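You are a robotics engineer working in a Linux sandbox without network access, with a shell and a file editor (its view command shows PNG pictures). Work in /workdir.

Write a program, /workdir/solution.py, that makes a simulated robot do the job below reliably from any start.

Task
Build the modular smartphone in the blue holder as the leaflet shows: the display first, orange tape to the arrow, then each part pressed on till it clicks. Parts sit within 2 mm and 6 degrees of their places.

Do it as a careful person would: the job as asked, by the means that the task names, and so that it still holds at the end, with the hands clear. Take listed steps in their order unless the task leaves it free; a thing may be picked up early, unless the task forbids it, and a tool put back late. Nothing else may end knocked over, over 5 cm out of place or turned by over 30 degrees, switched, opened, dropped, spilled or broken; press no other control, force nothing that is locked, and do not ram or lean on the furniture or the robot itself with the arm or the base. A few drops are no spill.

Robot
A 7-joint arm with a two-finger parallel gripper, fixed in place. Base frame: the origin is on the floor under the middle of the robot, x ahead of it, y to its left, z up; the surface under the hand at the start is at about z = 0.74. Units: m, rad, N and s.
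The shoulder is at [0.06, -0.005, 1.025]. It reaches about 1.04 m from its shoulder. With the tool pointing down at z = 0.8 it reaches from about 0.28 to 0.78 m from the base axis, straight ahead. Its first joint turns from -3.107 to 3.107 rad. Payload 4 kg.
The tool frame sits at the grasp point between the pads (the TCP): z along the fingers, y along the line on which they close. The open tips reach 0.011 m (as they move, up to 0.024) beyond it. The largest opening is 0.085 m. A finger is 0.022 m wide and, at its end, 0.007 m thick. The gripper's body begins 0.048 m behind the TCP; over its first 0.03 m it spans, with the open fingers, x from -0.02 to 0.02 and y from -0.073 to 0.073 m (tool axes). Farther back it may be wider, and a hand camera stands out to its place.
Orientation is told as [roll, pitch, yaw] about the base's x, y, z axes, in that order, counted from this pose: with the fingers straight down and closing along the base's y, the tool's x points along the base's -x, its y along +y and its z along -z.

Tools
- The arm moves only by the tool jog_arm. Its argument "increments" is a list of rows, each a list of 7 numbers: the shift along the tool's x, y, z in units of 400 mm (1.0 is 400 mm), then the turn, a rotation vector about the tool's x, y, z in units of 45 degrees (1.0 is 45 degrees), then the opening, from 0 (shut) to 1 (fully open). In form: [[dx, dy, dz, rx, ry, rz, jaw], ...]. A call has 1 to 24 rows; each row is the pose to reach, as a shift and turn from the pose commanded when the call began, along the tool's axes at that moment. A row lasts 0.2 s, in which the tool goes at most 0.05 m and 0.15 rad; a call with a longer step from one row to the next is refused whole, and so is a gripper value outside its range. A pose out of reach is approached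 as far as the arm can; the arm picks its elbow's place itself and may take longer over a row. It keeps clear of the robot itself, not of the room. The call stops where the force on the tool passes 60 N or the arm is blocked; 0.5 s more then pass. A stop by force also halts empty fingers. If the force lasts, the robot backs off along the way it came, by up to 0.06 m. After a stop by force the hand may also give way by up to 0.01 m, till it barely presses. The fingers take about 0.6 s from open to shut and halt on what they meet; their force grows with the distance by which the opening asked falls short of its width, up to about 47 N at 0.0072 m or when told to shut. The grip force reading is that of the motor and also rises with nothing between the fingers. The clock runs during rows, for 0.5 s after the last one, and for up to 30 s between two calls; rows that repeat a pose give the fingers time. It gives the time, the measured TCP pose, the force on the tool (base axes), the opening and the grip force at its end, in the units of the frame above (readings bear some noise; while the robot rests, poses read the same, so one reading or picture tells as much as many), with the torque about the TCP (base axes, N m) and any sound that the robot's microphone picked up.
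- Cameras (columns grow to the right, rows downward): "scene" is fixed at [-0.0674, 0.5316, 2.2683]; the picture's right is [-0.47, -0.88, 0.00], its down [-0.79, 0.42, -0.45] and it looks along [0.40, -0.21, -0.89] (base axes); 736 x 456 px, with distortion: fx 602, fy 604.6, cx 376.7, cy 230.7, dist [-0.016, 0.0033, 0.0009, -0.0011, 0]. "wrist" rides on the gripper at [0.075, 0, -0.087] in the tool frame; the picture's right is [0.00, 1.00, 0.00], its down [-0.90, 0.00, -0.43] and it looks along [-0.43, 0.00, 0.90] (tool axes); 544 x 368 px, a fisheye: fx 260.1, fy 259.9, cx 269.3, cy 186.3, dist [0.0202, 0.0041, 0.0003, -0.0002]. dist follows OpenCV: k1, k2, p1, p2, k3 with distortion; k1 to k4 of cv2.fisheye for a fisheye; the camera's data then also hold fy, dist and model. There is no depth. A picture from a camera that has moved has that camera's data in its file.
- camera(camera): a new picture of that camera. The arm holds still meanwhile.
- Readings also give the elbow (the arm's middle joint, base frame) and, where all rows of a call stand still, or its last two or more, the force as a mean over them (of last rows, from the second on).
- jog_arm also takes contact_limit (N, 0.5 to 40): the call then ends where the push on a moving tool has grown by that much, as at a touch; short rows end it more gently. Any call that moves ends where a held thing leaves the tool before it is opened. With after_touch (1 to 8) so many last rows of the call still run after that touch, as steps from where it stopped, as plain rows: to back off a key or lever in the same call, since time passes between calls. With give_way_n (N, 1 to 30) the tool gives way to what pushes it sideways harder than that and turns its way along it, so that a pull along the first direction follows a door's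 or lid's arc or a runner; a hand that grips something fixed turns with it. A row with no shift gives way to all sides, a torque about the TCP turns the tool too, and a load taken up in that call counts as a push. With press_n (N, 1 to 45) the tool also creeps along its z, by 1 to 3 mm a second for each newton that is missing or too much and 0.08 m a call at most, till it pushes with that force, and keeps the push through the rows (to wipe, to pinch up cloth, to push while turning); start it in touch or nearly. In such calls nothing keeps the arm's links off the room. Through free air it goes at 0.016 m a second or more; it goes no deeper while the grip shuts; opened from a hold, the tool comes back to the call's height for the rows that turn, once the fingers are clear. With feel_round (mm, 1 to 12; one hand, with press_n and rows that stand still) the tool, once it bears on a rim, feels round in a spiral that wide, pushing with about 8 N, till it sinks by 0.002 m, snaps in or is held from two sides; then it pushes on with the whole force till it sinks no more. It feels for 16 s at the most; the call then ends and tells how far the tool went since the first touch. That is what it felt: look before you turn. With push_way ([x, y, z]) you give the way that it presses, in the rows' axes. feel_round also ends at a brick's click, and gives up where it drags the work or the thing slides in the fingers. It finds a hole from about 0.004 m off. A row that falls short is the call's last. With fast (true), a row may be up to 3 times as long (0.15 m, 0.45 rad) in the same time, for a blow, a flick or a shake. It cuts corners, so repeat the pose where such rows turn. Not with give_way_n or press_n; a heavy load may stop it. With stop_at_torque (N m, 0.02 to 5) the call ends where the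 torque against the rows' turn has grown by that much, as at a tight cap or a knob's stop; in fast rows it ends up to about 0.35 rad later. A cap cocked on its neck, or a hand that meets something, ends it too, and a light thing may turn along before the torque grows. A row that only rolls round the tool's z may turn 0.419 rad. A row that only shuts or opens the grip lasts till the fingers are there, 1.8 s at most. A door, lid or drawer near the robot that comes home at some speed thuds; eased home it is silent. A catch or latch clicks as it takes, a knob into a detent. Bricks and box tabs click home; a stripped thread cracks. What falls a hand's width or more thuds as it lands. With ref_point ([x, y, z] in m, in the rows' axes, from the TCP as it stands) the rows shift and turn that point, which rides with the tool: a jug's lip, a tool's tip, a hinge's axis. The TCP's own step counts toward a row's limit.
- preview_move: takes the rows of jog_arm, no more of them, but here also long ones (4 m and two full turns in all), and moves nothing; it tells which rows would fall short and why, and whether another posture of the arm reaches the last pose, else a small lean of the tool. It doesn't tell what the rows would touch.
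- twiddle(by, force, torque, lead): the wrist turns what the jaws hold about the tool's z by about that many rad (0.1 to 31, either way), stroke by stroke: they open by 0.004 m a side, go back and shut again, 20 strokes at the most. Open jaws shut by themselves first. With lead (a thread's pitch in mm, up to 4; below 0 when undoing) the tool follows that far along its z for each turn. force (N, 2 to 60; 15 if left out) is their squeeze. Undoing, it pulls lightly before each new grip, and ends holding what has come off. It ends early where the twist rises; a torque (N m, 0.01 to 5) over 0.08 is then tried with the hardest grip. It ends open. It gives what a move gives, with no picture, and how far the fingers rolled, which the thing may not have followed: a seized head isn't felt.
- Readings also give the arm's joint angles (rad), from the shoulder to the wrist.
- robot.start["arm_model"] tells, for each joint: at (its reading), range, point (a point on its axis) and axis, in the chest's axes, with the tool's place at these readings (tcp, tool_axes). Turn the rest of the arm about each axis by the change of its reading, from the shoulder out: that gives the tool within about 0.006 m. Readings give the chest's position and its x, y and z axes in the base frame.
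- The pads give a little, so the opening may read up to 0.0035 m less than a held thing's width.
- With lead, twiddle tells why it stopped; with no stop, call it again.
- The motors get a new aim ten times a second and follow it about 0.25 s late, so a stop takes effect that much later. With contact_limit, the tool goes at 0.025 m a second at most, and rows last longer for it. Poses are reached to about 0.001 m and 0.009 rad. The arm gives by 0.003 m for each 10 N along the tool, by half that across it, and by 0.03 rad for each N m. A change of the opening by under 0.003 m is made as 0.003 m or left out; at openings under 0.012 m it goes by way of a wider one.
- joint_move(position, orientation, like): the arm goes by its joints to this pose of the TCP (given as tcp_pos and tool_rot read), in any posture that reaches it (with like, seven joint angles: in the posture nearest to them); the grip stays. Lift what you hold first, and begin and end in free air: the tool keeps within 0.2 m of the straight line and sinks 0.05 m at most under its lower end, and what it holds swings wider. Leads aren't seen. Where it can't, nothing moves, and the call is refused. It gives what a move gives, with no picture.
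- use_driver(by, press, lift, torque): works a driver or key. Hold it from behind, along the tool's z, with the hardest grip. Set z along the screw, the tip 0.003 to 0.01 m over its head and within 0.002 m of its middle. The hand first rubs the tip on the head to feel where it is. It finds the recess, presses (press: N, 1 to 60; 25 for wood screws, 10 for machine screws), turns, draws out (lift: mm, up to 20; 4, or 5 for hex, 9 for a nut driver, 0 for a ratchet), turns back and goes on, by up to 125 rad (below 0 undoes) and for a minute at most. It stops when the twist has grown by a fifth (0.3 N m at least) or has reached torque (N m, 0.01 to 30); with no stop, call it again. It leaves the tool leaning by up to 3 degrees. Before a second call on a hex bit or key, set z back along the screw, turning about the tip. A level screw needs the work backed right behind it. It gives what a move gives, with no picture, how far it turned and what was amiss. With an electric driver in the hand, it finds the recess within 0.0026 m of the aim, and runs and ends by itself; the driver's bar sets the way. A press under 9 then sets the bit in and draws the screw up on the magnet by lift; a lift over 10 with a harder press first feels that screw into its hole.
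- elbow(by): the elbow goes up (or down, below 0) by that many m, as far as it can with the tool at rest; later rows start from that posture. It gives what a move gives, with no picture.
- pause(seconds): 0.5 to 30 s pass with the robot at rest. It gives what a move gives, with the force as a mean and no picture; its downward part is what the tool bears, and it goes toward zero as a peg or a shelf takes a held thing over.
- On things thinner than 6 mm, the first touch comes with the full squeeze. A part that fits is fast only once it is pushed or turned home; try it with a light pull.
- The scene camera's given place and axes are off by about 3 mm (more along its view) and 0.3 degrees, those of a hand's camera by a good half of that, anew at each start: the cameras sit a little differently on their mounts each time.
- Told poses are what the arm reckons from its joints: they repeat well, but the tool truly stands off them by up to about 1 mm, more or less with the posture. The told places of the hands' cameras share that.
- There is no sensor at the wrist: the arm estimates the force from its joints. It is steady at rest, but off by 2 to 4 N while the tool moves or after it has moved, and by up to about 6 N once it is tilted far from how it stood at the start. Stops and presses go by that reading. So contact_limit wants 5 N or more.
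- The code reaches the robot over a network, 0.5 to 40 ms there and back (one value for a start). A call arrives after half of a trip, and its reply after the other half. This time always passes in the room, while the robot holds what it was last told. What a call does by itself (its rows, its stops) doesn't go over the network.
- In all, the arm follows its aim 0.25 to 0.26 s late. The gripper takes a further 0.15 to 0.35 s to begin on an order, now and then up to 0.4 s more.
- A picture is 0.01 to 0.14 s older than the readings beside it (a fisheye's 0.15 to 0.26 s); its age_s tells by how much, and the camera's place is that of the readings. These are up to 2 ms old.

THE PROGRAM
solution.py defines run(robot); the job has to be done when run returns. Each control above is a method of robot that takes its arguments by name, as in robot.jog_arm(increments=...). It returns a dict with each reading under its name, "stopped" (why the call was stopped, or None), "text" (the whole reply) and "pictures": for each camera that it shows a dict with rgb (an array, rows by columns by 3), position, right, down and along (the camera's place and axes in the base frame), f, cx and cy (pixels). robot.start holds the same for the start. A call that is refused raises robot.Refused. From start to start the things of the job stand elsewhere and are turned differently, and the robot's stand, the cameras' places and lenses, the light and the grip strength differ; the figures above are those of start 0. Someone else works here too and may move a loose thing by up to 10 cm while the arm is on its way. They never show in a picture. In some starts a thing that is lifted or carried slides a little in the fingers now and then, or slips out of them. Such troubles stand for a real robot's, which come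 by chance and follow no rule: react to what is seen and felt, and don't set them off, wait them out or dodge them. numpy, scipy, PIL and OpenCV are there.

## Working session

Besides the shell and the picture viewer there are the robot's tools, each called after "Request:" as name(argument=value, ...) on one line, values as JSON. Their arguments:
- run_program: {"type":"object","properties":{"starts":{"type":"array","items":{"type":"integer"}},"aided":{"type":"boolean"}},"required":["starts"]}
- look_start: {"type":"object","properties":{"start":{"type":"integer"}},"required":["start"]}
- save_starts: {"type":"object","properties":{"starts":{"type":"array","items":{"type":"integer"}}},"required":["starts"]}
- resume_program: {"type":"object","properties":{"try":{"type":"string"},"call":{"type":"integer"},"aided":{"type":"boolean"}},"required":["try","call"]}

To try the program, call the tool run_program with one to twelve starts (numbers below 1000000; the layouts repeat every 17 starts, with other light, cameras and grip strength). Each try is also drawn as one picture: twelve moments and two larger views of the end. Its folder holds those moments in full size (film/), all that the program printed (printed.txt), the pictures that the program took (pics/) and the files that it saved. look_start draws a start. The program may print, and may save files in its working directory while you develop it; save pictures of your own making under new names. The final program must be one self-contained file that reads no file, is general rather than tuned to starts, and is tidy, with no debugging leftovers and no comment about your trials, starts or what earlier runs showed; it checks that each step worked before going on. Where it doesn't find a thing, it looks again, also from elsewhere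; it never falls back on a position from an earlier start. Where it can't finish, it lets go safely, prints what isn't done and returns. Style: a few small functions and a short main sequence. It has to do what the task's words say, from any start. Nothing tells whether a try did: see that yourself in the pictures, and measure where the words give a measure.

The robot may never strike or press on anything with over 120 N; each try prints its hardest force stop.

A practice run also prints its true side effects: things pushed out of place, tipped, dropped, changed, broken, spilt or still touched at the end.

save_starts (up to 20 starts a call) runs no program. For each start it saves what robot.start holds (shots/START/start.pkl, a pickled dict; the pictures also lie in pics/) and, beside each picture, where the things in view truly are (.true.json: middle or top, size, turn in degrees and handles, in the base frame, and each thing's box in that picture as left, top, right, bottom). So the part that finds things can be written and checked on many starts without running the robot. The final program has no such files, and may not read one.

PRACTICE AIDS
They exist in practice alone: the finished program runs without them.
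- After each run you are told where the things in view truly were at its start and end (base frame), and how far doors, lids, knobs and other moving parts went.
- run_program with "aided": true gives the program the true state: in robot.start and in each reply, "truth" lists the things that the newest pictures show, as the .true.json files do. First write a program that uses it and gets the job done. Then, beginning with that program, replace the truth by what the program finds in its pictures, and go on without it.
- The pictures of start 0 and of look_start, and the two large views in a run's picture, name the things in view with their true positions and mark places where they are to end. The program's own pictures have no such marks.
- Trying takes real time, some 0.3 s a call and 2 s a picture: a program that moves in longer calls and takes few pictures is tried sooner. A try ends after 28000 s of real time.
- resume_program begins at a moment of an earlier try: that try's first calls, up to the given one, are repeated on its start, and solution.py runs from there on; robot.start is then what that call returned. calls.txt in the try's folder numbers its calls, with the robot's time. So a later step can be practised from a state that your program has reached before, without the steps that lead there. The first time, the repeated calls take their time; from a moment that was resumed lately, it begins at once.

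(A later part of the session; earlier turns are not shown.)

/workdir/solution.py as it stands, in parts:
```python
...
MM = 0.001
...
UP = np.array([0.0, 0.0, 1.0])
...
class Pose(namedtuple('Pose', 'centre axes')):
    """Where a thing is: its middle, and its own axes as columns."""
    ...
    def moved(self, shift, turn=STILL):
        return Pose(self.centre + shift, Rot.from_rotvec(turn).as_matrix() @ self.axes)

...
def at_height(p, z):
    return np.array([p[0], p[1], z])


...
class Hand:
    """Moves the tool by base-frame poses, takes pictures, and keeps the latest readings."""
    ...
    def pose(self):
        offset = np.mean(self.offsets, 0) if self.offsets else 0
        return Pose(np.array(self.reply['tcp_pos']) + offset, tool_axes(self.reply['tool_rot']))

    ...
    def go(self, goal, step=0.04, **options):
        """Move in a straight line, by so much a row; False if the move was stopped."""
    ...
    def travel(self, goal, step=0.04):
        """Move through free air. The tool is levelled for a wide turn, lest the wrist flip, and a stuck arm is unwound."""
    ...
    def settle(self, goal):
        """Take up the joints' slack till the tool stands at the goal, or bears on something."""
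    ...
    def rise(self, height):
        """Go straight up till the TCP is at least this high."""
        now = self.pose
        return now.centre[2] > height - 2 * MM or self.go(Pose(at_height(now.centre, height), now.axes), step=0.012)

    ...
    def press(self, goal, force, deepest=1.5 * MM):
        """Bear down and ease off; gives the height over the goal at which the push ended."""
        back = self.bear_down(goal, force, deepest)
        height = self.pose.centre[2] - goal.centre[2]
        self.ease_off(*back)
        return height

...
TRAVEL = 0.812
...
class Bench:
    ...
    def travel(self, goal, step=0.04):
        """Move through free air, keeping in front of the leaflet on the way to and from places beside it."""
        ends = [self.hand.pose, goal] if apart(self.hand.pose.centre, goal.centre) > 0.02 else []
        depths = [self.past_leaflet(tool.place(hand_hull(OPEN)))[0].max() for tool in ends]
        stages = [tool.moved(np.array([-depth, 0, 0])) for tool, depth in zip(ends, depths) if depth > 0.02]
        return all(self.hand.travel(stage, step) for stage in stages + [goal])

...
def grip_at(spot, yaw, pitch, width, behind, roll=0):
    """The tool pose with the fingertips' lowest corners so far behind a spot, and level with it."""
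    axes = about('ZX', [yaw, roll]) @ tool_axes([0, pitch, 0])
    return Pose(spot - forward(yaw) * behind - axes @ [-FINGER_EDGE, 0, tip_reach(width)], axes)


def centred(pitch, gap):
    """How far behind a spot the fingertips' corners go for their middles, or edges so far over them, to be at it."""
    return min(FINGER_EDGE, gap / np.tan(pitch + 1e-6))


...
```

```bash
cd /workdir && awk 'NR>=1385 && NR<=1470 {printf "%s:%s(%s %.1f) ", $1,$2,substr($4,1,3),$2-p; p=$2} END{print ""}' runs/068_start204/calls.txt; echo; awk 'NR>=1040 && NR<=1100 {printf "%s:%s(%s %.1f) ", $1,$2,substr($4,1,3),$2-p; p=$2} END{print ""}' runs/069_start204/calls.txt; cat dev/wrap.py
```

```text
1385:1831.5(jog 1831.5) 1386:1832.5(pau 1.0) 1387:1832.6(cam 0.1) 1388:1835.2(jog 2.6) 1389:1836.2(jog 1.0) 1390:1836.9(jog 0.7) 1391:1837.6(jog 0.7) 1392:1838.6(jog 1.0) 1393:1839.5(jog 0.9) 1394:1840.4(jog 0.9) 1395:1841.3(jog 0.9) 1396:1842.3(jog 1.0) 1397:1843.2(jog 0.9) 1398:1844.7(jog 1.5) 1399:1845.7(jog 1.0) 1400:1846.6(jog 0.9) 1401:1847.5(jog 0.9) 1402:1848.5(jog 1.0) 1403:1849.4(jog 0.9) 1404:1850.3(jog 0.9) 1405:1851.2(jog 0.9) 1406:1852.2(jog 1.0) 1407:1853.1(jog 0.9) 1408:1854.0(jog 0.9) 1409:1857.0(jog 3.0) 1410:1859.9(jog 2.9) 1411:1862.8(jog 2.9) 1412:1865.8(jog 3.0) 1413:1868.7(jog 2.9) 1414:1871.6(jog 2.9) 1415:1874.5(jog 2.9) 1416:1877.5(jog 3.0) 1417:1879.6(jog 2.1) 1418:1880.6(jog 1.0) 1419:1882.3(jog 1.7) 1420:1883.2(jog 0.9) 1421:1884.0(jog 0.8) 1422:1884.7(jog 0.7) 1423:1885.6(jog 0.9) 1424:1886.5(jog 0.9) 1425:1887.5(jog 1.0) 1426:1888.4(jog 0.9) 1427:1889.3(jog 0.9) 1428:1890.3(jog 1.0) 1429:1891.2(jog 0.9) 1430:1892.1(jog 0.9) 1431:1893.7(jog 1.6) 1432:1894.6(jog 0.9) 1433:1895.5(jog 0.9) 1434:1896.4(jog 0.9) 1435:1897.4(jog 1.0) 1436:1898.3(jog 0.9) 1437:1899.2(jog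 0.9) 1438:1900.2(jog 1.0) 1439:1901.1(jog 0.9) 1440:1902.0(jog 0.9) 1441:1903.0(jog 1.0) 1442:1903.9(jog 0.9) 1443:1906.8(jog 2.9) 1444:1909.8(jog 3.0) 1445:1912.7(jog 2.9) 1446:1915.6(jog 2.9) 1447:1918.5(jog 2.9) 1448:1921.5(jog 3.0) 1449:1924.4(jog 2.9) 1450:1927.3(jog 2.9) 1451:1930.3(jog 3.0) 1452:1933.2(jog 2.9) 1453:1936.1(jog 2.9) 1454:1939.1(jog 3.0) 1455:1942.0(jog 2.9) 1456:1944.9(jog 2.9) 1457:1947.8(jog 2.9) 1458:1950.8(jog 3.0) 1459:1953.7(jog 2.9) 1460:1956.6(jog 2.9) 1461:1959.6(jog 3.0) 1462:1962.5(jog 2.9) 1463:1965.4(jog 2.9) 1464:1968.4(jog 3.0) 1465:1971.3(jog 2.9) 1466:1974.2(jog 2.9) 1467:1977.2(jog 3.0) 1468:1980.1(jog 2.9) 1469:1983.0(jog 2.9) 1470:1985.9(jog 2.9) 

1040:1280.0(jog 1280.0) 1041:1280.9(jog 0.9) 1042:1281.9(jog 1.0) 1043:1282.8(jog 0.9) 1044:1283.7(jog 0.9) 1045:1284.7(jog 1.0) 1046:1286.2(jog 1.5) 1047:1287.1(jog 0.9) 1048:1288.0(jog 0.9) 1049:1289.0(jog 1.0) 1050:1289.9(jog 0.9) 1051:1290.8(jog 0.9) 1052:1291.8(jog 1.0) 1053:1292.7(jog 0.9) 1054:1293.6(jog 0.9) 1055:1294.5(jog 0.9) 1056:1295.5(jog 1.0) 1057:1298.4(jog 2.9) 1058:1301.3(jog 2.9) 1059:1304.3(jog 3.0) 1060:1307.2(jog 2.9) 1061:1310.1(jog 2.9) 1062:1313.1(jog 3.0) 1063:1316.0(jog 2.9) 1064:1318.9(jog 2.9) 1065:1321.9(jog 3.0) 1066:1324.8(jog 2.9) 1067:1327.7(jog 2.9) 1068:1330.7(jog 3.0) 1069:1333.6(jog 2.9) 1070:1335.1(jog 1.5) 1071:1336.0(jog 0.9) 1072:1337.0(jog 1.0) 1073:1337.9(jog 0.9) 1074:1338.8(jog 0.9) 1075:1339.8(jog 1.0) 1076:1340.7(jog 0.9) 1077:1341.6(jog 0.9) 1078:1342.6(jog 1.0) 1079:1343.5(jog 0.9) 1080:1345.0(jog 1.5) 1081:1346.0(jog 1.0) 1082:1347.5(jog 1.5) 1083:1349.9(jog 2.4) 


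# ================================================================ development tracing
import pickle, time, traceback, functools
np.set_printoptions(suppress=True, precision=1, linewidth=220)
NAMES=['display module','core frame','vibration motor','charging port module','speaker module','module bracket','logic board','sim holder','radio shield','processor shield','earpiece module','zoom camera','wide camera','slim battery','charging coil','teal back shell','camera bezel','lens ring','lens ring']
CAP=500
LOG=[]; OUT=[]; STACK=[]; ST={'truth':[], 'part':None, 'n':0}
def say(*a): OUT.append(' '.join(str(x) for x in a))
class Proxy:
    def __init__(s, r): s.r=r; s.start=r.start; s.Refused=r.Refused
    def __getattr__(s, name):
        def call(**kw):
            if ST['n']>5000 or ST['n']-ST.get('n0',0)>(2000 if 'ring' in str(ST['part']) else CAP): ST['n0']=ST['n']; raise RuntimeError('cap')
            rep=getattr(s.r,name)(**kw); ST['n']+=1
            e={k:v for k,v in rep.items() if k not in('pictures','text')}
            e.update(call=name,kw=kw,stack=tuple(STACK),part=ST['part'],n=ST['n'])
            if name=='camera':
                c=rep['pictures'][kw['camera']]; e['cam']=dict(c,rgb=cv2.imencode('.png',c['rgb'])[1]); ST['truth']=rep.get('truth') or []
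                h=ST.get('hand')
                if h: e.update(mount=h.mount.copy(),gains=h.gains,width=h.reply['gripper_width'])
            if rep.get('stopped') or rep.get('heard'): say('     #%d'%ST['n'],'/'.join(STACK[-3:]),'t=%.0f'%rep['time_s'],rep.get('stopped') or '',rep.get('heard') or '',np.array(rep['tcp_pos'])*1e3,rep['wrist_force'])
            LOG.append(e); return rep
        return call
def fp(p): return '%s y%.1f t%.0f'%(p.centre*1e3,np.degrees(p.yaw),np.degrees(p.tilt))
def vs_truth(part,p):
    name=NAMES[[q.name for q in PARTS].index(part.name)]
    T=[t for t in ST['truth'] if t['name']==name]
    if not T or p is None: return ''
    t=min(T,key=lambda t:apart(np.array(t['centre']),p.centre))
    return 'err %s y%.1f (tilt %s)'%((p.centre-t['centre'])*1e3,np.degrees(wrap(p.yaw-np.radians(t['yaw']),np.pi if part.turnable else 2*np.pi)),t['tilt'])
def trace(owner,name,show=None):
    get=(lambda:owner[name]) if isinstance(owner,dict) else (lambda:getattr(owner,name))
    try: f=get()
    except (KeyError,AttributeError): return
    @functools.wraps(f)
    def g(*a,**k):
        STACK.append(name); n0=ST['n']
        if name=='install': ST['part']=a[1].name; ST['n0']=ST['n']; say('==',a[1].name,'#%d'%ST['n'],'t=%.0f'%a[0].hand.reply['time_s'])
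        try: r=f(*a,**k)
        except Exception:
            if name in('install','calibrate','find_holder'): say(traceback.format_exc()); print('EXC',traceback.format_exc()[-400:])
            raise
        finally: STACK.pop()
        if show:
            try: say('  '+' '*len(STACK)+name,show(r,n0,*a,**k))
            except Exception as e: say('trace error',name,repr(e))
        return r
    if isinstance(owner,dict): owner[name]=g
    else: setattr(owner,name,g)
def show_press(r,n0,h,goal,force,**k):
    L=[e for e in LOG if e['n']>n0 and 'tcp_pos' in e]; off=np.mean(h.offsets,0)
    return 'F%s -> %s | '%(force,r if not isinstance(r,float) else round(r*1e3,1))+' '.join('%s%d'%((np.array(e['tcp_pos'])+off-goal.centre)*1e3,e['wrist_force'][2]) for e in L[-4:]).replace('[ ','[').replace('  ',' ')
G=globals()
def ang(t): return '%s@%s'%((t.centre*1e3).round(0).astype(int).tolist(),np.degrees(tool_angles(t))[1:].round(0).astype(int).tolist())
trace(G,'calibrate',lambda r,n0,h,ho:'%s mount %s %s'%(fp(r),h.mount[:3]*1e3,np.degrees(h.mount[3:]).round(2).tolist()))
trace(Bench,'inspect',lambda r,n0,b,part,p,*a,**k:'#%d at %s -> %.2f '%(n0,(p*1e3).round(0),r[0])+(fp(r[1])+' '+vs_truth(part,r[1]) if r[1] else ''))
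trace(Bench,'rival_mark',lambda r,n0,*a:'%.2f'%r)
trace(Bench,'survey',lambda r,n0,b,*a,**k:'')
trace(G,'plan',lambda r,n0,*a:'%s -> %s w%.0f %s'%(ang(r.take),ang(r.put),r.width*1e3,'' if r.seats else 'ASIDE roll %.0f bite %.1f'%(np.degrees(np.arcsin(r.take.axes[2,1])),bite(a[1].shape,a[2],r.take,r.width)*1e3)))
trace(G,'take',lambda r,n0,b,part,pose,way:'%s e %s w %.1f F %.0f'%(r is not None,(b.hand.pose.centre-way.take.centre)*1e3,b.hand.reply['gripper_width']*1e3,b.hand.reply['grasp_force']))
def ring_truth(p):
    T=[t for t in LOG[-1].get('truth') or ST['truth'] if t['name']=='lens ring' and apart(np.array(t['centre']),p)<0.006]
    return [(t['yaw'],t['tilt'],t['centre'][2]) for t in T]
def show_work(r,n0,h,goal,force):
    L=[e for e in LOG if e['n']>n0 and 'increments' in e['kw'] and len(e['kw']['increments'])==12]; off=np.mean(h.offsets,0)
    return 'strokes %d snaps %d | '%(len(L),h.snaps)+' '.join('%s%d'%((np.array(e['tcp_pos'])+off-goal.centre)*1e3,e['wrist_force'][2]) for e in L[::8]+L[-1:]).replace('[ ','[').replace('  ',' ')+' %s'%ring_truth(goal.centre)
trace(Hand,'work_in',show_work)
trace(Bench,'measure_bezel',lambda r,n0,b:'%s'%(b.bezel_shift*1e3))
trace(G,'correct_aim',lambda r,n0,b,part,pose:'%s ring %s true %s'%(b.aim*1e3,(pose.centre-b.seat(part).centre)*1e3,[t['yaw'] for t in ST['truth'] if t['name']=='lens ring' and apart(np.array(t['centre']),pose.centre)<0.005]))
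trace(Hand,'unwind',lambda r,n0,h:'#%d'%n0)
trace(G,'carry',lambda r,n0,b,*a,**k:'%s w %.1f F %.0f'%(r,b.hand.reply['gripper_width']*1e3,b.hand.reply['grasp_force']))
trace(Hand,'press',show_press)
for _n in('install','release','press_home','put_in','find_holder'): trace(G,_n)
_init=Hand.__init__
def _i(s,r): _init(s,r); ST['hand']=s
Hand.__init__=_i
#EXTRA
_run=run
def run(robot):
    t0=time.time(); c0=time.process_time()
    try: _run(Proxy(robot))
    except Exception: say(traceback.format_exc()); print('EXC',traceback.format_exc()[-300:])
    finally:
        open('trace.txt','w').write('\n'.join(OUT)+'\n'); pickle.dump(LOG,open('log.pkl','wb'))
        print('calls',ST['n'],'snaps',ST['hand'].snaps,'pops',ST['hand'].pops,'last',ST['part'],'real %.0f cpu %.0f'%(time.time()-t0,time.process_time()-c0))
```

View /workdir/view/final_068_start204.png

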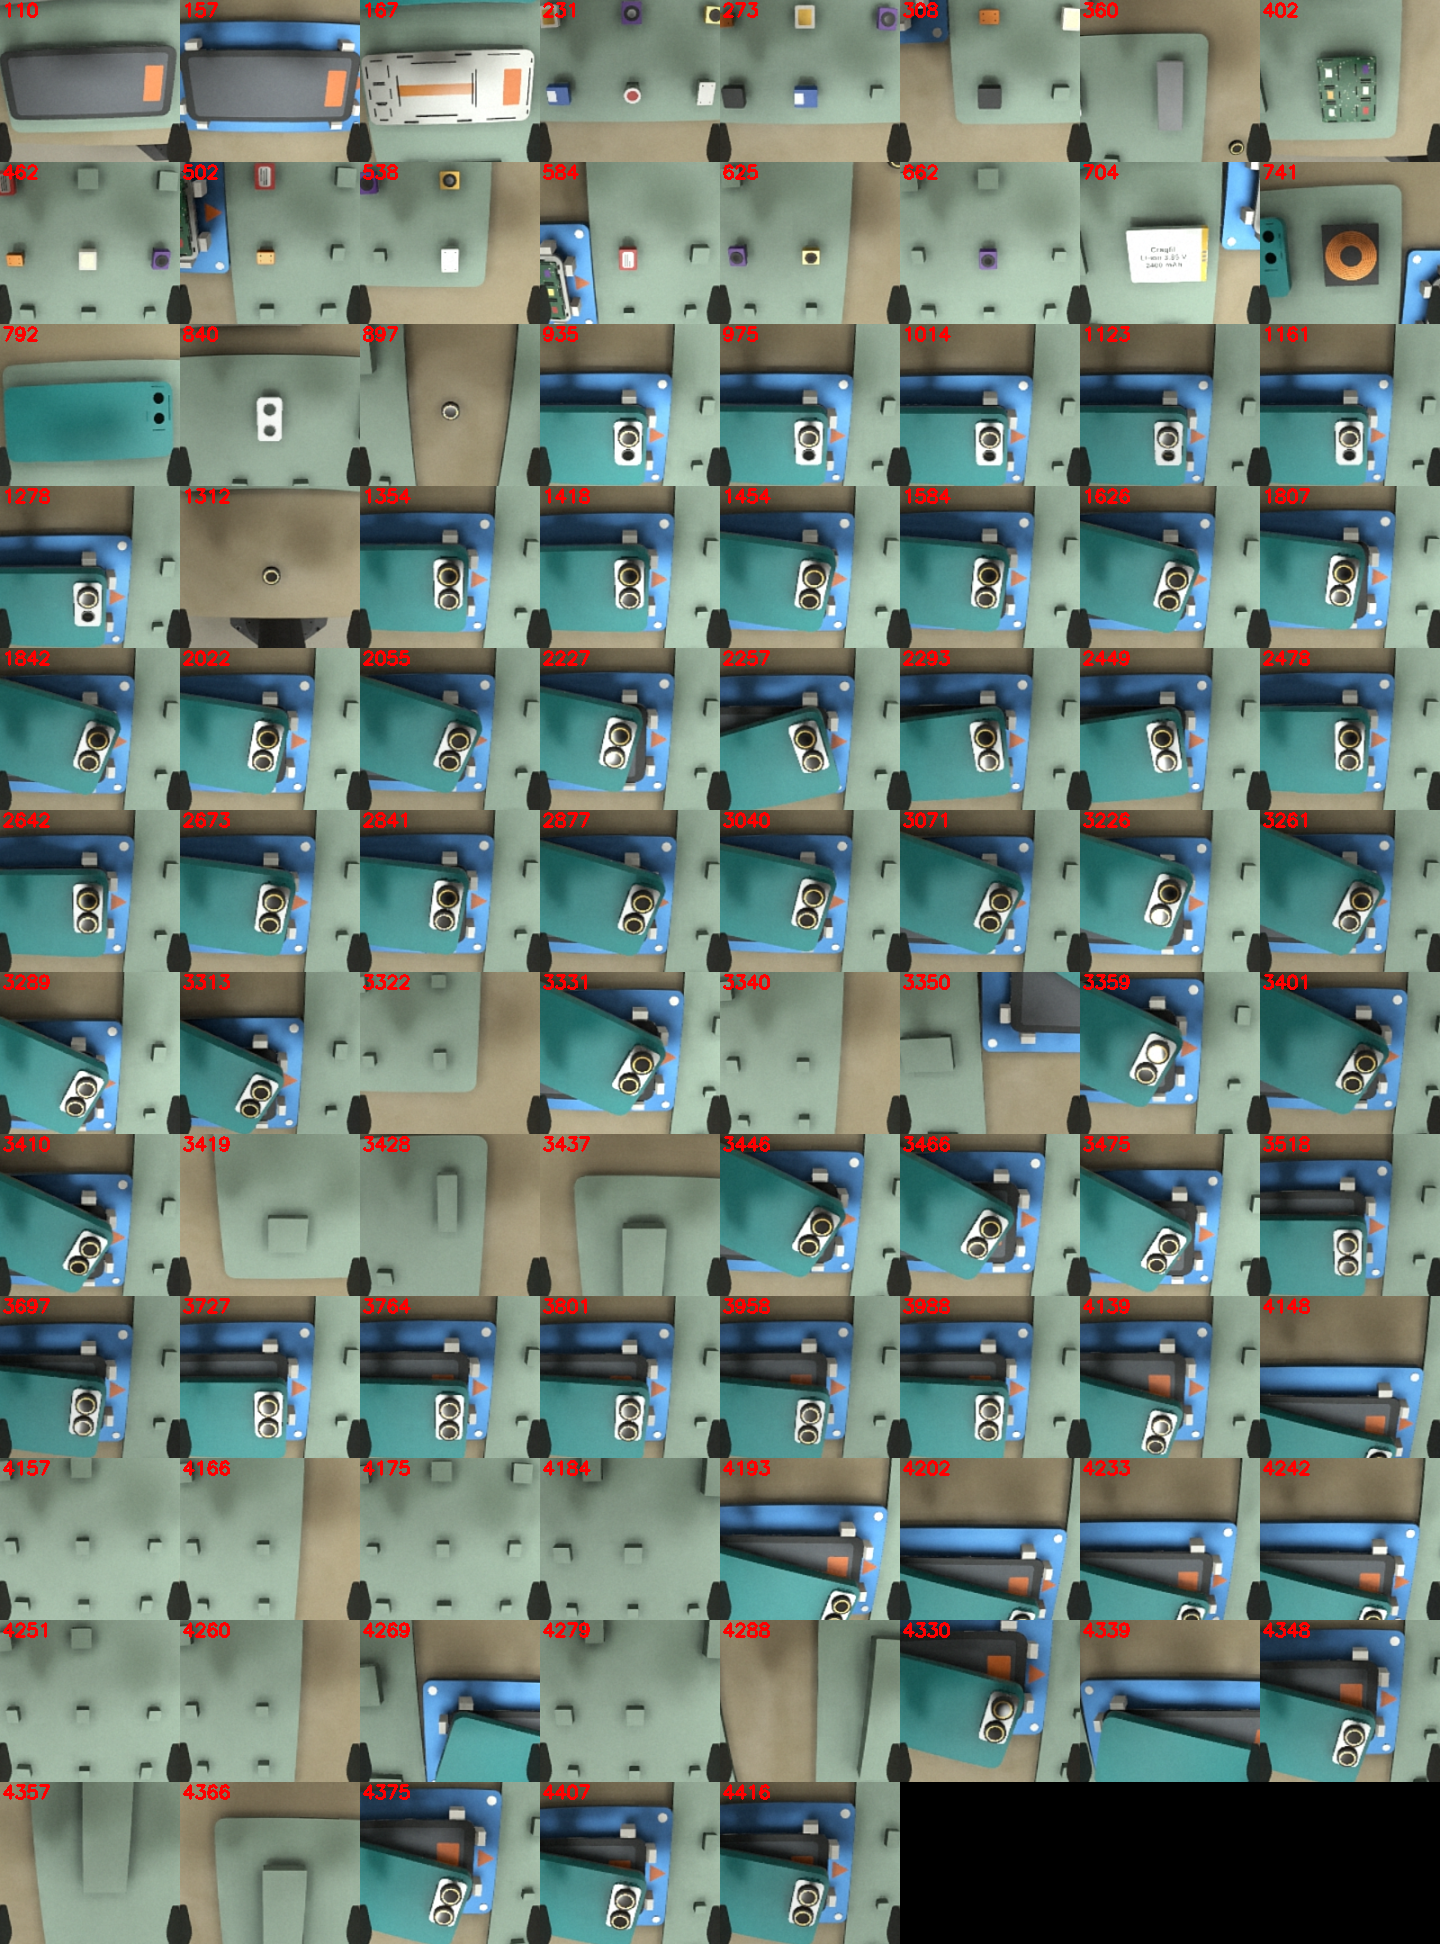

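```bash
cd /workdir && awk '$2>=1270 && $2<=1470 {printf "%s:%s(%s %.1f) ", $1,$2,substr($4,1,3),$2-p} {p=$2} END{print ""}' runs/068_start204/calls.txt; cat dev/sheet_final.py
```

```text
1001:1272.5(jog 3.0) 1002:1275.4(jog 2.9) 1003:1278.3(jog 2.9) 1004:1281.3(jog 3.0) 1005:1284.2(jog 2.9) 1006:1287.1(jog 2.9) 1007:1290.0(jog 2.9) 1008:1293.0(jog 3.0) 1009:1295.9(jog 2.9) 1010:1298.8(jog 2.9) 1011:1301.8(jog 3.0) 1012:1304.7(jog 2.9) 1013:1307.6(jog 2.9) 1014:1310.6(jog 3.0) 1015:1313.5(jog 2.9) 1016:1316.4(jog 2.9) 1017:1319.4(jog 3.0) 1018:1322.3(jog 2.9) 1019:1325.2(jog 2.9) 1020:1328.2(jog 3.0) 1021:1329.7(jog 1.5) 1022:1330.6(jog 0.9) 1023:1332.8(jog 2.2) 1024:1333.7(jog 0.9) 1025:1334.4(jog 0.7) 1026:1335.2(jog 0.8) 1027:1336.1(jog 0.9) 1028:1337.0(jog 0.9) 1029:1338.0(jog 1.0) 1030:1338.9(jog 0.9) 1031:1340.4(jog 1.5) 1032:1341.3(jog 0.9) 1033:1342.6(jog 1.3) 1034:1343.6(jog 1.0) 1035:1344.3(jog 0.7) 1036:1345.2(jog 0.9) 1037:1346.2(jog 1.0) 1038:1347.1(jog 0.9) 1039:1348.0(jog 0.9) 1040:1349.0(jog 1.0) 1041:1349.9(jog 0.9) 1042:1350.8(jog 0.9) 1043:1351.7(jog 0.9) 1044:1353.3(jog 1.6) 1045:1354.2(jog 0.9) 1046:1355.1(jog 0.9) 1047:1356.1(jog 1.0) 1048:1357.0(jog 0.9) 1049:1357.9(jog 0.9) 1050:1359.1(jog 1.2) 1051:1360.6(jog 1.5) 1052:1361.7(jog 1.1) 1053:1364.9(jog 3.2) 1054:1365.9(pau 1.0) 1055:1365.9(cam 0.0) 1056:1367.7(jog 1.8) 1057:1368.8(pau 1.1) 1058:1368.8(cam 0.0) 1059:1370.3(jog 1.5) 1060:1371.4(pau 1.1) 1061:1371.4(cam 0.0) 1062:1374.2(jog 2.8) 1063:1375.2(jog 1.0) 1064:1375.9(jog 0.7) 1065:1376.6(jog 0.7) 1066:1377.4(jog 0.8) 1067:1378.1(jog 0.7) 1068:1378.8(jog 0.7) 1069:1379.6(jog 0.8) 1070:1380.3(jog 0.7) 1071:1382.4(jog 2.1) 1072:1383.2(jog 0.8) 1073:1383.9(jog 0.7) 1074:1384.6(jog 0.7) 1075:1385.3(jog 0.7) 1076:1386.1(jog 0.8) 1077:1387.8(jog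 1.7) 1078:1388.8(jog 1.0) 1079:1389.9(jog 1.1) 1080:1390.8(jog 0.9) 1081:1391.8(jog 1.0) 1082:1392.7(jog 0.9) 1083:1393.6(jog 0.9) 1084:1394.5(jog 0.9) 1085:1395.5(jog 1.0) 1086:1396.4(jog 0.9) 1087:1397.3(jog 0.9) 1088:1398.9(jog 1.6) 1089:1400.4(jog 1.5) 1090:1401.5(jog 1.1) 1091:1403.4(jog 1.9) 1092:1404.4(pau 1.0) 1093:1404.5(cam 0.1) 1094:1406.2(jog 1.7) 1095:1407.3(pau 1.1) 1096:1407.3(cam 0.0) 1097:1408.8(jog 1.5) 1098:1409.9(pau 1.1) 1099:1409.9(cam 0.0) 1100:1413.0(jog 3.1) 1101:1413.9(jog 0.9) 1102:1414.6(jog 0.7) 1103:1415.4(jog 0.8) 1104:1416.1(jog 0.7) 1105:1417.0(jog 0.9) 1106:1418.0(jog 1.0) 1107:1418.9(jog 0.9) 1108:1419.8(jog 0.9) 1109:1420.7(jog 0.9) 1110:1421.7(jog 1.0) 1111:1422.6(jog 0.9) 1112:1424.1(jog 1.5) 1113:1425.1(jog 1.0) 1114:1426.0(jog 0.9) 1115:1426.9(jog 0.9) 1116:1427.9(jog 1.0) 1117:1428.8(jog 0.9) 1118:1429.7(jog 0.9) 1119:1430.7(jog 1.0) 1120:1431.6(jog 0.9) 1121:1432.5(jog 0.9) 1122:1433.5(jog 1.0) 1123:1434.4(jog 0.9) 1124:1437.3(jog 2.9) 1125:1440.2(jog 2.9) 1126:1443.2(jog 3.0) 1127:1446.1(jog 2.9) 1128:1449.0(jog 2.9) 1129:1452.0(jog 3.0) 1130:1454.9(jog 2.9) 1131:1457.8(jog 2.9) 1132:1460.8(jog 3.0) 1133:1463.7(jog 2.9) 1134:1466.6(jog 2.9) 1135:1469.5(jog 2.9) 
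import sys,glob,json,cv2,numpy as np
def sheet(run,out,lo=0,hi=10**9):
    fs=sorted(glob.glob(f'runs/{run}/pics/*_wrist.png'),key=lambda f:int(f.split('/')[-1].split('_')[0]))[22:]
    ns=[int(f.split('/')[-1].split('_')[0]) for f in fs]
    tiles=[]
    for i,f in enumerate(fs):
        if (i+1<len(fs) and ns[i+1]-ns[i]<9 and json.load(open(f[:-3]+'json'))['position'][2]<0.945 and (i<2 or not(ns[i]-ns[i-1]<9 and ns[i-1]-ns[i-2]<9 and (i-last)%3==0))): continue
        last=i
        if not lo<=ns[i]<=hi: continue
        im=cv2.imread(f)[70:290,150:390].copy()
        cv2.putText(im,str(ns[i]),(2,16),0,0.6,(0,0,255),2); tiles.append(im)
    return tiles
run=sys.argv[1]
fs=sorted(glob.glob(f'runs/{run}/pics/*_wrist.png'),key=lambda f:int(f.split('/')[-1].split('_')[0]))[22:]
ns=[int(f.split('/')[-1].split('_')[0]) for f in fs]; P=[np.array(json.load(open(f[:-3]+'json'))['position']) for f in fs]
keep=[i for i in range(2,len(fs)) if abs(abs(P[i-1][1]-P[i-2][1])-0.17)<0.012 and abs((P[i-1][1]+P[i-2][1])/2-P[i][1])<0.012]
tiles=[]
for i in keep:
    im=cv2.resize(cv2.imread(fs[i])[90:270,170:370],(180,162),interpolation=cv2.INTER_AREA); cv2.putText(im,str(ns[i]),(2,16),0,0.6,(0,0,255),2); tiles.append(im)
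while len(tiles)%8: tiles.append(np.zeros_like(tiles[0]))
cv2.imwrite(f'view/final_{run}.png',np.vstack([np.hstack(tiles[k:k+8]) for k in range(0,len(tiles),8)])); print(run,len(keep))
```

```bash
cd /workdir && grep camera runs/068_start204/calls.txt | awk '$1>1150 && $1<1700{printf "%s(%s) ", $1,$2}'; echo; ls runs/068_start204/pics | grep wrist.png | sed 's/_wrist.png//' | sort -n | awk '$1>1150 && $1<1700' | tr '\n' ' '; echo; head -5 runs/068_start204/calls.txt; awk '$1>=1320 && $1<=1390 {printf "%s:%s(%s %.1f) ", $1,$2,substr($4,1,3),$2-p} {p=$2} END{print ""}' runs/068_start204/calls.txt
```

```text
1207(1600.6) 1210(1604.2) 1213(1607.4) 1241(1638.5) 1244(1642.1) 1247(1644.7) 1282(1687.3) 1285(1690.9) 1288(1694.1) 1345(1791.2) 1348(1794.2) 1351(1796.6) 1381(1827.0) 1384(1830.0) 1387(1832.6) 1509(2029.9) 1512(2032.9) 1515(2035.5) 1550(2075.8) 1553(2078.8) 1556(2081.2) 
1155 1158 1161 1272 1275 1278 1306 1309 1312 1348 1351 1354 1412 1415 1418 1448 1451 1454 1578 1581 1584 1620 1623 1626 
1 8.9 s joint_move
2 10.4 s jog_arm
3 11.4 s pause
4 11.4 s camera
5 17.2 s jog_arm
1320:1746.7(jog 2.9) 1321:1749.6(jog 2.9) 1322:1752.5(jog 2.9) 1323:1755.5(jog 3.0) 1324:1758.4(jog 2.9) 1325:1761.3(jog 2.9) 1326:1764.3(jog 3.0) 1327:1767.2(jog 2.9) 1328:1770.1(jog 2.9) 1329:1773.1(jog 3.0) 1330:1776.0(jog 2.9) 1331:1777.5(jog 1.5) 1332:1778.5(jog 1.0) 1333:1779.4(jog 0.9) 1334:1780.3(jog 0.9) 1335:1781.2(jog 0.9) 1336:1782.2(jog 1.0) 1337:1783.1(jog 0.9) 1338:1784.0(jog 0.9) 1339:1785.0(jog 1.0) 1340:1785.9(jog 0.9) 1341:1787.4(jog 1.5) 1342:1788.3(jog 0.9) 1343:1790.1(jog 1.8) 1344:1791.2(pau 1.1) 1345:1791.2(cam 0.0) 1346:1793.1(jog 1.9) 1347:1794.1(pau 1.0) 1348:1794.2(cam 0.1) 1349:1795.6(jog 1.4) 1350:1796.6(pau 1.0) 1351:1796.6(cam 0.0) 1352:1799.2(jog 2.6) 1353:1800.1(jog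 0.9) 1354:1800.8(jog 0.7) 1355:1801.5(jog 0.7) 1356:1802.3(jog 0.8) 1357:1803.0(jog 0.7) 1358:1803.8(jog 0.8) 1359:1804.5(jog 0.7) 1360:1805.2(jog 0.7) 1361:1807.1(jog 1.9) 1362:1807.9(jog 0.8) 1363:1808.6(jog 0.7) 1364:1810.3(jog 1.7) 1365:1811.3(jog 1.0) 1366:1812.4(jog 1.1) 1367:1813.3(jog 0.9) 1368:1814.0(jog 0.7) 1369:1814.8(jog 0.8) 1370:1815.7(jog 0.9) 1371:1816.6(jog 0.9) 1372:1817.6(jog 1.0) 1373:1818.5(jog 0.9) 1374:1819.4(jog 0.9) 1375:1820.4(jog 1.0) 1376:1821.9(jog 1.5) 1377:1823.4(jog 1.5) 1378:1824.6(jog 1.2) 1379:1825.9(jog 1.3) 1380:1827.0(pau 1.1) 1381:1827.0(cam 0.0) 1382:1828.9(jog 1.9) 1383:1830.0(pau 1.1) 1384:1830.0(cam 0.0) 1385:1831.5(jog 1.5) 1386:1832.5(pau 1.0) 1387:1832.6(cam 0.1) 1388:1835.2(jog 2.6) 1389:1836.2(jog 1.0) 1390:1836.9(jog 0.7) 
```

```bash
cd /workdir && awk '$1>=860 && $1<=1345 {printf "%s:%s%.1f ", $1,substr($4,1,1),$2-p; if($4=="camera")printf "\n"} {p=$2} END{print ""}' runs/068_start204/calls.txt; ls runs/068_start204/pics | tail -3; cat runs/068_start204/pics/1418_wrist.json
```

```text
860:j0.9 861:j0.9 862:j1.0 863:j0.9 864:j0.9 865:j1.0 866:j1.5 867:j1.5 868:j1.0 869:j1.3 870:p1.0 871:c0.1 
872:j1.9 873:p1.0 874:c0.1 
875:j1.5 876:p1.0 877:c0.1 
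878:j3.1 879:j0.9 880:j0.7 881:j1.0 882:j0.9 883:j0.9 884:j1.0 885:j0.9 886:j0.9 887:j0.9 888:j1.6 889:j0.9 890:j0.9 891:j1.0 892:j0.9 893:j0.9 894:j0.9 895:j1.0 896:j1.1 897:j1.5 898:j1.0 899:j0.9 900:j0.9 901:j1.0 902:j0.9 903:j0.9 904:j1.0 905:j0.9 906:j0.9 907:j1.5 908:j1.0 909:j1.9 910:p1.1 911:c0.0 
912:j1.8 913:p1.0 914:c0.0 
915:j1.4 916:p1.0 917:c0.1 
918:j2.7 919:j0.9 920:j0.8 921:j0.7 922:j0.7 923:j0.7 924:j0.8 925:j0.7 926:j1.9 927:j0.8 928:j0.7 929:j0.7 930:j1.6 931:j0.9 932:j1.1 933:j0.9 934:j0.8 935:j0.7 936:j0.7 937:j0.8 938:j0.9 939:j0.9 940:j1.0 941:j0.9 942:j0.9 943:j0.9 944:j1.6 945:j1.5 946:j1.1 947:j1.9 948:p1.0 949:c0.0 
950:j1.8 951:p1.1 952:c0.0 
953:j1.3 954:p1.1 955:c0.0 
956:j2.8 957:j0.9 958:j0.7 959:j0.8 960:j0.9 961:j0.9 962:j1.0 963:j0.9 964:j0.9 965:j1.0 966:j0.9 967:j1.5 968:j1.0 969:j0.9 970:j0.9 971:j0.9 972:j1.0 973:j0.9 974:j0.9 975:j1.0 976:j0.9 977:j0.9 978:j0.9 979:j3.0 980:j2.9 981:j2.9 982:j3.0 983:j2.9 984:j2.9 985:j3.0 986:j2.9 987:j2.9 988:j3.0 989:j2.9 990:j2.9 991:j3.0 992:j2.9 993:j2.9 994:j3.0 995:j2.9 996:j2.9 997:j3.0 998:j2.9 999:j2.9 1000:j2.9 1001:j3.0 1002:j2.9 1003:j2.9 1004:j3.0 1005:j2.9 1006:j2.9 1007:j2.9 1008:j3.0 1009:j2.9 1010:j2.9 1011:j3.0 1012:j2.9 1013:j2.9 1014:j3.0 1015:j2.9 1016:j2.9 1017:j3.0 1018:j2.9 1019:j2.9 1020:j3.0 1021:j1.5 1022:j0.9 1023:j2.2 1024:j0.9 1025:j0.7 1026:j0.8 1027:j0.9 1028:j0.9 1029:j1.0 1030:j0.9 1031:j1.5 1032:j0.9 1033:j1.3 1034:j1.0 1035:j0.7 1036:j0.9 1037:j1.0 1038:j0.9 1039:j0.9 1040:j1.0 1041:j0.9 1042:j0.9 1043:j0.9 1044:j1.6 1045:j0.9 1046:j0.9 1047:j1.0 1048:j0.9 1049:j0.9 1050:j1.2 1051:j1.5 1052:j1.1 1053:j3.2 1054:p1.0 1055:c0.0 
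1056:j1.8 1057:p1.1 1058:c0.0 
1059:j1.5 1060:p1.1 1061:c0.0 
1062:j2.8 1063:j1.0 1064:j0.7 1065:j0.7 1066:j0.8 1067:j0.7 1068:j0.7 1069:j0.8 1070:j0.7 1071:j2.1 1072:j0.8 1073:j0.7 1074:j0.7 1075:j0.7 1076:j0.8 1077:j1.7 1078:j1.0 1079:j1.1 1080:j0.9 1081:j1.0 1082:j0.9 1083:j0.9 1084:j0.9 1085:j1.0 1086:j0.9 1087:j0.9 1088:j1.6 1089:j1.5 1090:j1.1 1091:j1.9 1092:p1.0 1093:c0.1 
1094:j1.7 1095:p1.1 1096:c0.0 
1097:j1.5 1098:p1.1 1099:c0.0 
1100:j3.1 1101:j0.9 1102:j0.7 1103:j0.8 1104:j0.7 1105:j0.9 1106:j1.0 1107:j0.9 1108:j0.9 1109:j0.9 1110:j1.0 1111:j0.9 1112:j1.5 1113:j1.0 1114:j0.9 1115:j0.9 1116:j1.0 1117:j0.9 1118:j0.9 1119:j1.0 1120:j0.9 1121:j0.9 1122:j1.0 1123:j0.9 1124:j2.9 1125:j2.9 1126:j3.0 1127:j2.9 1128:j2.9 1129:j3.0 1130:j2.9 1131:j2.9 1132:j3.0 1133:j2.9 1134:j2.9 1135:j2.9 1136:j3.0 1137:j2.9 1138:j2.9 1139:j3.0 1140:j2.9 1141:j2.9 1142:j3.0 1143:j2.9 1144:j2.9 1145:j2.9 1146:j3.0 1147:j2.9 1148:j2.9 1149:j3.0 1150:j2.9 1151:j2.9 1152:j3.1 1153:j2.9 1154:j2.9 1155:j3.0 1156:j2.9 1157:j2.9 1158:j2.9 1159:j3.0 1160:j2.9 1161:j2.9 1162:j3.0 1163:j2.9 1164:j2.9 1165:j3.0 1166:j1.5 1167:j1.1 1168:j2.1 1169:j0.9 1170:j0.8 1171:j0.7 1172:j0.9 1173:j1.0 1174:j0.9 1175:j0.9 1176:j0.9 1177:j1.6 1178:j0.9 1179:j1.2 1180:j0.9 1181:j0.7 1182:j0.7 1183:j0.8 1184:j0.7 1185:j0.7 1186:j0.8 1187:j0.7 1188:j0.9 1189:j0.9 1190:j1.0 1191:j0.9 1192:j0.9 1193:j1.0 1194:j0.9 1195:j0.9 1196:j1.6 1197:j0.9 1198:j0.9 1199:j1.0 1200:j0.9 1201:j0.9 1202:j1.1 1203:j1.6 1204:j1.1 1205:j3.2 1206:p1.0 1207:c0.0 
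1208:j2.6 1209:p1.0 1210:c0.0 
1211:j2.1 1212:p1.1 1213:c0.0 
1214:j2.6 1215:j1.0 1216:j0.7 1217:j0.7 1218:j0.9 1219:j0.7 1220:j2.0 1221:j0.7 1222:j0.7 1223:j1.5 1224:j1.0 1225:j1.1 1226:j0.9 1227:j0.8 1228:j0.7 1229:j0.9 1230:j0.9 1231:j1.0 1232:j1.1 1233:j0.9 1234:j0.9 1235:j1.1 1236:j1.6 1237:j1.5 1238:j1.1 1239:j3.0 1240:p1.0 1241:c0.1 
1242:j2.5 1243:p1.0 1244:c0.1 
1245:j1.5 1246:p1.0 1247:c0.1 
1248:j3.7 1249:j1.2 1250:j0.7 1251:j0.7 1252:j0.8 1253:j0.7 1254:j0.7 1255:j0.8 1256:j0.7 1257:j4.5 1258:j0.9 1259:j1.0 1260:j0.9 1261:j0.9 1262:j1.0 1263:j1.5 1264:j0.7 1265:j1.6 1266:j1.5 1267:j3.1 1268:j0.9 1269:j0.7 1270:j0.9 1271:j1.0 1272:j0.9 1273:j0.9 1274:j1.0 1275:j0.9 1276:j0.9 1277:j1.6 1278:j1.3 1279:j1.1 1280:j1.9 1281:p1.0 1282:c0.0 
1283:j2.6 1284:p1.0 1285:c0.0 
1286:j2.2 1287:p1.0 1288:c0.0 
1289:j3.6 1290:j0.9 1291:j0.7 1292:j0.7 1293:j1.0 1294:j0.9 1295:j0.9 1296:j1.0 1297:j0.9 1298:j0.9 1299:j1.6 1300:j0.9 1301:j0.9 1302:j0.9 1303:j1.0 1304:j0.9 1305:j0.9 1306:j1.0 1307:j0.9 1308:j0.9 1309:j1.0 1310:j0.9 1311:j2.9 1312:j2.9 1313:j3.0 1314:j2.9 1315:j2.9 1316:j3.0 1317:j2.9 1318:j2.9 1319:j3.0 1320:j2.9 1321:j2.9 1322:j2.9 1323:j3.0 1324:j2.9 1325:j2.9 1326:j3.0 1327:j2.9 1328:j2.9 1329:j3.0 1330:j2.9 1331:j1.5 1332:j1.0 1333:j0.9 1334:j0.9 1335:j0.9 1336:j1.0 1337:j0.9 1338:j0.9 1339:j1.0 1340:j0.9 1341:j1.5 1342:j0.9 1343:j1.8 1344:p1.1 1345:c0.0 

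972_wrist.png
975_wrist.json
975_wrist.png
{"position": [0.7613, 0.1402, 0.9008], "right": [-0.0069, -1.0, 0.0027], "down": [-0.9033, 0.0074, 0.4291], "along": [-0.4291, 0.0005, -0.9033], "f": 260.1, "cx": 269.3, "cy": 186.3, "fy": 259.9, "dist": [0.0202, 0.0041, 0.0003, -0.0002], "model": "fisheye", "age_s": 0.241}
```

```bash
cd /workdir && cat src/g_bench.py | sed -n 1,120p; cat mk.sh
```

```text
# ---------------------------------------------------------------- finding the parts

SURE, LIKELY, POSSIBLE = 0.7, 0.5, 0.4
ON_RIM = 2.8 * MM
STAND_SHARE, LOOSE_TOP = 0.72, 0.76
HOLDER_HULL = grid(np.linspace(-0.085, 0.085, 9), np.linspace(-0.048, 0.048, 5), [-0.016, 0])
# From the holder's middle: the station's extent, and the foot of the leaflet, which leans back by so much.
STATION_X, STATION_Y, LEAFLET_X, LEAFLET_LEAN = (-0.25, 0.35), (-0.45, 0.34), 0.125, 0.45
LANES = np.arange(-0.5, 0.5, 0.005)


def ring_marks(pictures, places):
    """From 0 to 1 for each place: a dark rim, round a dark or glaring middle, stands out from bare ground on all sides.
    Views that slant a little count most."""
    rays = about('z', np.arange(12) * np.pi / 6)[:, :, 0]
    sums, weights = np.zeros((2, len(places)))
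    for picture in pictures:
        distances = apart(places, picture.eye)
        near = distances < 0.35
        circles = np.float32([places[near, None] + rays * radius * MM for radius in (2, 6.2, 10.5)])
        middle, rim, beyond = picture.brightness(circles)
        contrast = np.clip([1 - rim / beyond, np.maximum(1 - middle / beyond, (middle - 210) / 80)], 0, 0.5).sum(0)
        ground = picture.shows(circles[2], GROUND)
        weight = picture.sees(circles[2]).all(1) * distances[near] ** 2 / (0.01 + distances[near] ** 2) ** 3
        sums[near] += weight / (1 / (contrast * ground + 0.03)).mean(1)
        weights[near] += weight
    return sums / (weights + 1)


class Terrain:
    """A raster of heights: the table's, and those of the things on it whose shapes and places are known."""

    def __init__(self, pad):
        ranges = np.arange(*STATION_X, MM), np.arange(*STATION_Y, MM)
        self.places, self.counts = pad.centre + grid(*ranges, [0]), np.array([len(steps) for steps in ranges])
        self.heights = np.full(len(self.places), TABLE)
        for layer in HOLDER.layers[:2] + STOPS:
            self.add(layer, pad.moved(-UP * HOLDER.size[2]))

    def add(self, layer, base):
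        """Enter a layer of a thing whose underside has this pose."""
        cells = outside(layer, (self.places - base.centre) @ base.axes / MM) < 0
        self.heights[cells] = np.maximum(self.heights[cells], base.centre[2] + layer.top * MM)

    def under(self, points):
        steps = np.int32((points[:, :2] - self.places[0, :2]) / MM + 0.5).clip(0, self.counts - 1)
        return self.heights[steps @ [1, self.counts[0]]]


class Bench:
    """The holder's pad, the parts fitted so far, and pictures of the bench in which to look for the others."""

    def __init__(self, hand):
        self.hand, self.fitted, self.taken, self.close = hand, 0, set(), []
        self.blocked, self.bezel_shift = np.ones_like(LANES), STILL
        self.pad = calibrate(hand, find_holder(hand))
        self.terrain = Terrain(self.pad)
        self.survey(0)

    def seat(self, part):
        seat = self.pad.carrying(Pose(np.array(part.seat) * MM + UP * part.shape.size[2] / 2, np.eye(3)))
        return seat.moved(self.bezel_shift) if part.shape is RING else seat

    def sits(self, part, pose):
        """Whether a part lies in its seat, though perhaps not yet pressed home."""
        inner = pose.within(self.seat(part))
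        turn = 0 if part.shape.round else wrap(inner.yaw, np.pi if part.turnable else 2 * np.pi)
        return apart(inner.centre, STILL) < 1.6 * MM and abs(inner.centre[2]) < ON_RIM and abs(turn) < 0.08 and inner.tilt < 0.1

    def measure_bezel(self):
        """No ribs guide a lens ring, so its seat is moved by how far the close views show the bezel off its place."""
        seat = self.seat(BEZEL)
        seen = fit(Shape(4, BEZEL.shape.layers[0]), seat, self.close, LYING)
        self.bezel_shift = at_height(seen.centre - seat.centre, 0).clip(-1.2 * MM, 1.2 * MM)

    def on_holder(self, points, margin):
        u, v, _ = np.abs((points - self.pad.centre) @ self.pad.axes).T
        return (u < 0.085 + margin) & (v < 0.048 + margin)

    def note_fitted(self, part):
        self.terrain.add(part.shape.layers[0], self.seat(part).moved(-UP * part.shape.size[2] / 2))
        self.fitted += 1

    def note_taken(self, part, pose):
        """A part's stand, somewhat smaller than the part, stays behind when it is first taken."""
        self.emptied.append(pose.centre)
        if part.name not in self.taken and self.on_stand(part, pose):
            self.terrain.add(Layer('mat', *part.shape.size[:2] * STAND_SHARE / MM, 0, top=0),
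                             Pose(at_height(pose.centre, STAND), pose.axes))
        self.taken.add(part.name)

    def floor(self, points):
        """The terrain's height under these points, or a mat's where the close views show one."""
        on_mat = np.mean([picture.shows(points * [1, 1, 0] + UP * MAT, GREEN_MAT) for picture in self.close], 0) > 0.45
        return np.maximum(self.terrain.under(points), MAT * on_mat)

    def cluttered(self, points):
        """From 0 to 1 for each point: a loose thing may lie over it, as no close view shows bare ground behind that space."""
        spaces = points + UP * np.array([1, 4, 7, 10, 13])[:, None, None] * MM
        bare = np.max([picture.shows(spaces, GROUND) for picture in self.close], 0)
        return ((1 - bare) * (spaces[..., 2] < LOOSE_TOP)).max(0)

    def grounds(self, p, reach, pitch):
        """Places round p on which a part may rest: the table, mats and stands, or the holder and what is fitted in it."""
        places = area(at_height(p, 0), reach, pitch)
        on = self.on_holder(places, 0)
        return np.vstack([places[on] + np.outer(self.terrain.under(places[on]), UP)]
                         + [places[~on] + UP * z for z in (TABLE, MAT, STAND)])

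    def on_stand(self, part, pose):
        return abs(pose.centre[2] - part.shape.half_height(pose.axes) - STAND) < 3 * MM and not self.on_holder(pose.centre, 0)

    def past_leaflet(self, points):
        """How far these points lie behind the plane of the leaflet, and whether something stands in their lanes."""
        x, y, z = (points - self.pad.centre).T
        return np.maximum(x - LEAFLET_X - LEAFLET_LEAN * z, 0), np.interp(y, LANES, self.blocked) > 0

    def behind_leaflet(self, points):
        return np.prod(self.past_leaflet(points), 0) >= 0.03

#!/bin/bash
cd /workdir
if [ "$1" = final ]; then cat src/[a-z]_*.py > solution.py; else cat src/[a-z]_*.py dev/wrap.py $1 > solution.py; fi
python3 -c "import ast;ast.parse(open('solution.py').read())"; wc -l solution.py
```

```bash
cd /workdir && cat > dev/exp_pop.py <<'EOF'


def run(robot):
    np.set_printoptions(suppress=True, precision=1)
    print('start heard', robot.start.get('heard'), robot.start.get('tcp_pos'), robot.start.get('wrist_force'))
    hand = Hand(robot); hand.opening = 0
    note = hand.note
    def loud(reply):
        if 'tcp_pos' in reply: print('  ', np.array(reply['tcp_pos'])*1e3, reply['wrist_force'], reply.get('heard') or '', reply.get('stopped') or '')
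        return note(reply)
    hand.note = loud
    goal = Pose(at_height(hand.pose.centre, 0.8015), hand.pose.axes)
    print('press ring 26'); hand.press(goal, 26)
    hand.rise(TRAVEL)
    for name, top in (('shell', [0.685, 0.1955, 0.771]), ('shell', [0.685, 0.1955, 0.771])):
        print('press', name)
        goal = grip_at(np.array(top), np.pi, 0, 0, centred(0, 0.2 * MM))
        hand.travel(Pose(at_height(goal.centre, TRAVEL), goal.axes))
        hand.go(goal.moved(UP * 0.01), step=0.01)
        hand.settle(goal.moved(UP * 0.007))
        hand.press(goal, 50)
        hand.rise(TRAVEL)
    print('snaps', hand.snaps, 'pops', hand.pops)
EOF
cat src/[a-z]_*.py dev/exp_pop.py > solution.py
```

```text
(no output)
```

Request:
resume_program(try="068_start204", call=897, aided=true)

```text
start 204: the program ran to its end; ended at 1156 s after 31 calls; force stops 0; side effects: none; picture: runs/070_start204/film.png
truly, at the start (base frame, m): display module middle [0.536, 0.43, 0.753], turned -88.0 degrees; core frame middle [0.631, 0.434, 0.754], turned -88.0 degrees; speaker module middle [0.6, 0.082, 0.755], turned -90.0 degrees; charging port module middle [0.6, 0.03, 0.755], turned -90.0 degrees; vibration motor middle [0.601, -0.022, 0.755], turned -90.0 degrees; module bracket middle [0.776, -0.072, 0.754], turned -90.0 degrees; logic board middle [0.541, 0.316, 0.753], turned -88.0 degrees; processor shield middle [0.601, -0.074, 0.754], turned -90.0 degrees; sim holder middle [0.655, 0.031, 0.754], turned -90.0 degrees; wide camera middle [0.656, -0.021, 0.754], turned -90.0 degrees; zoom camera middle [0.656, -0.074, 0.754], turned -90.0 degrees; earpiece module middle [0.71, 0.083, 0.754], turned -90.0 degrees; slim battery middle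 [0.636, 0.32, 0.755], turned -88.0 degrees; charging coil middle [0.731, 0.324, 0.754], turned -88.0 degrees; teal back shell middle [0.726, 0.437, 0.755], turned -88.0 degrees; camera bezel middle [0.776, 0.005, 0.754], turned -90.0 degrees
truly, at the end (base frame, m): display module middle [0.685, 0.195, 0.757], turned -90.0 degrees; core frame middle [0.685, 0.195, 0.761], turned -90.0 degrees; zoom camera middle [0.686, 0.14, 0.765], turned -90.0 degrees; teal back shell middle [0.685, 0.195, 0.766], turned -90.0 degrees; camera bezel middle [0.694, 0.14, 0.773], turned -90.0 degrees; lens ring middle [0.702, 0.14, 0.777], turned -7.0 degrees; module parts board middle [0.696, 0.004, 0.748], turned -90.0 degrees; housing parts board middle [0.633, 0.394, 0.749], turned -88.0 degrees; phone leaflet middle [0.938, 0.194, 0.873], turned -90.0 degrees; teal thumb cap middle [0.69, 0.595, 0.751], turned -90.0 degrees; pink game button middle [0.635, 0.595, 0.753], turned -90.0 degrees; direction pad middle [0.58, 0.595, 0.753], turned -90.0 degrees
start heard None [0.702, 0.14, 0.8027] [-0.3, -0.3, 1.8]
press ring 26
   [702.3 140.  802.4] [-1.7, -0.7, 6.3]  
   [702.2 140.  802.2] [-0.4, -0.5, 11.4]  
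   [702.4 139.7 802. ] [-0.7, -0.8, 16.4]  
   [702.3 139.7 802.2] [-0.5, -0.8, 17.9]  
   [702.2 139.7 802.1] [0.1, -1.2, 21.4]  
   [702.2 139.7 802.1] [-0.5, -1.3, 22.8]  
   [702.1 139.6 802.1] [0.0, -0.7, 25.3]  
   [702.4 139.5 801.7] [0.1, -1.9, 26.8]  
   [702.2 139.5 801.7] [0.7, -1.6, 28.3]  
   [702.3 140.3 802.6] [-1.1, -0.3, 2.2]  
   [702.7 139.7 809.7] [0.7, 0.8, -0.6]  
press shell
   [684.9 195.6 812.9] [0.2, 0.9, -1.1]  
   [685.1 196.  804.5] [1.1, 0.6, 0.5]  
   [685.6 195.2 802.8] [0.5, 0.7, -0.5]  
   [685.1 195.8 802.5] [0.5, 0.7, -0.1]  
   [684.5 195.6 798. ] [0.2, 1.1, -0.4]  
   [684.6 195.7 794.1] [0.7, 0.6, -0.1]  
   [684.7 195.7 793.9] [-2.1, 0.7, 5.2]  
   [684.7 195.8 793.7] [-1.2, 1.0, 9.6]  
   [684.8 195.8 794. ] [-0.2, 0.7, 2.0]  
   [684.8 194.9 811.5] [1.4, 0.4, -1.2]  
press shell
   [686.  195.6 811.4] [0.5, 0.2, -0.9]  
   [684.6 196.2 805.9] [0.9, 0.8, -0.1]  
   [684.2 194.7 802.9] [1.2, 0.9, -0.9]  
   [685.3 195.4 802.4] [0.9, 0.8, -0.9]  
   [685.2 195.6 798. ] [0.8, 0.4, -0.3]  
   [685.1 195.4 794. ] [0.4, 0.5, 1.0]  
   [685.3 195.5 793.8] [-1.8, -0.2, 6.0]  
   [685.1 195.5 793.6] [-1.5, 0.5, 10.2]  
   [685.2 195.5 793.9] [0.0, 0.6, 3.0]  
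   [684.9 195.3 812. ] [0.5, -0.6, -1.1]  
snaps 0 pops 0
```

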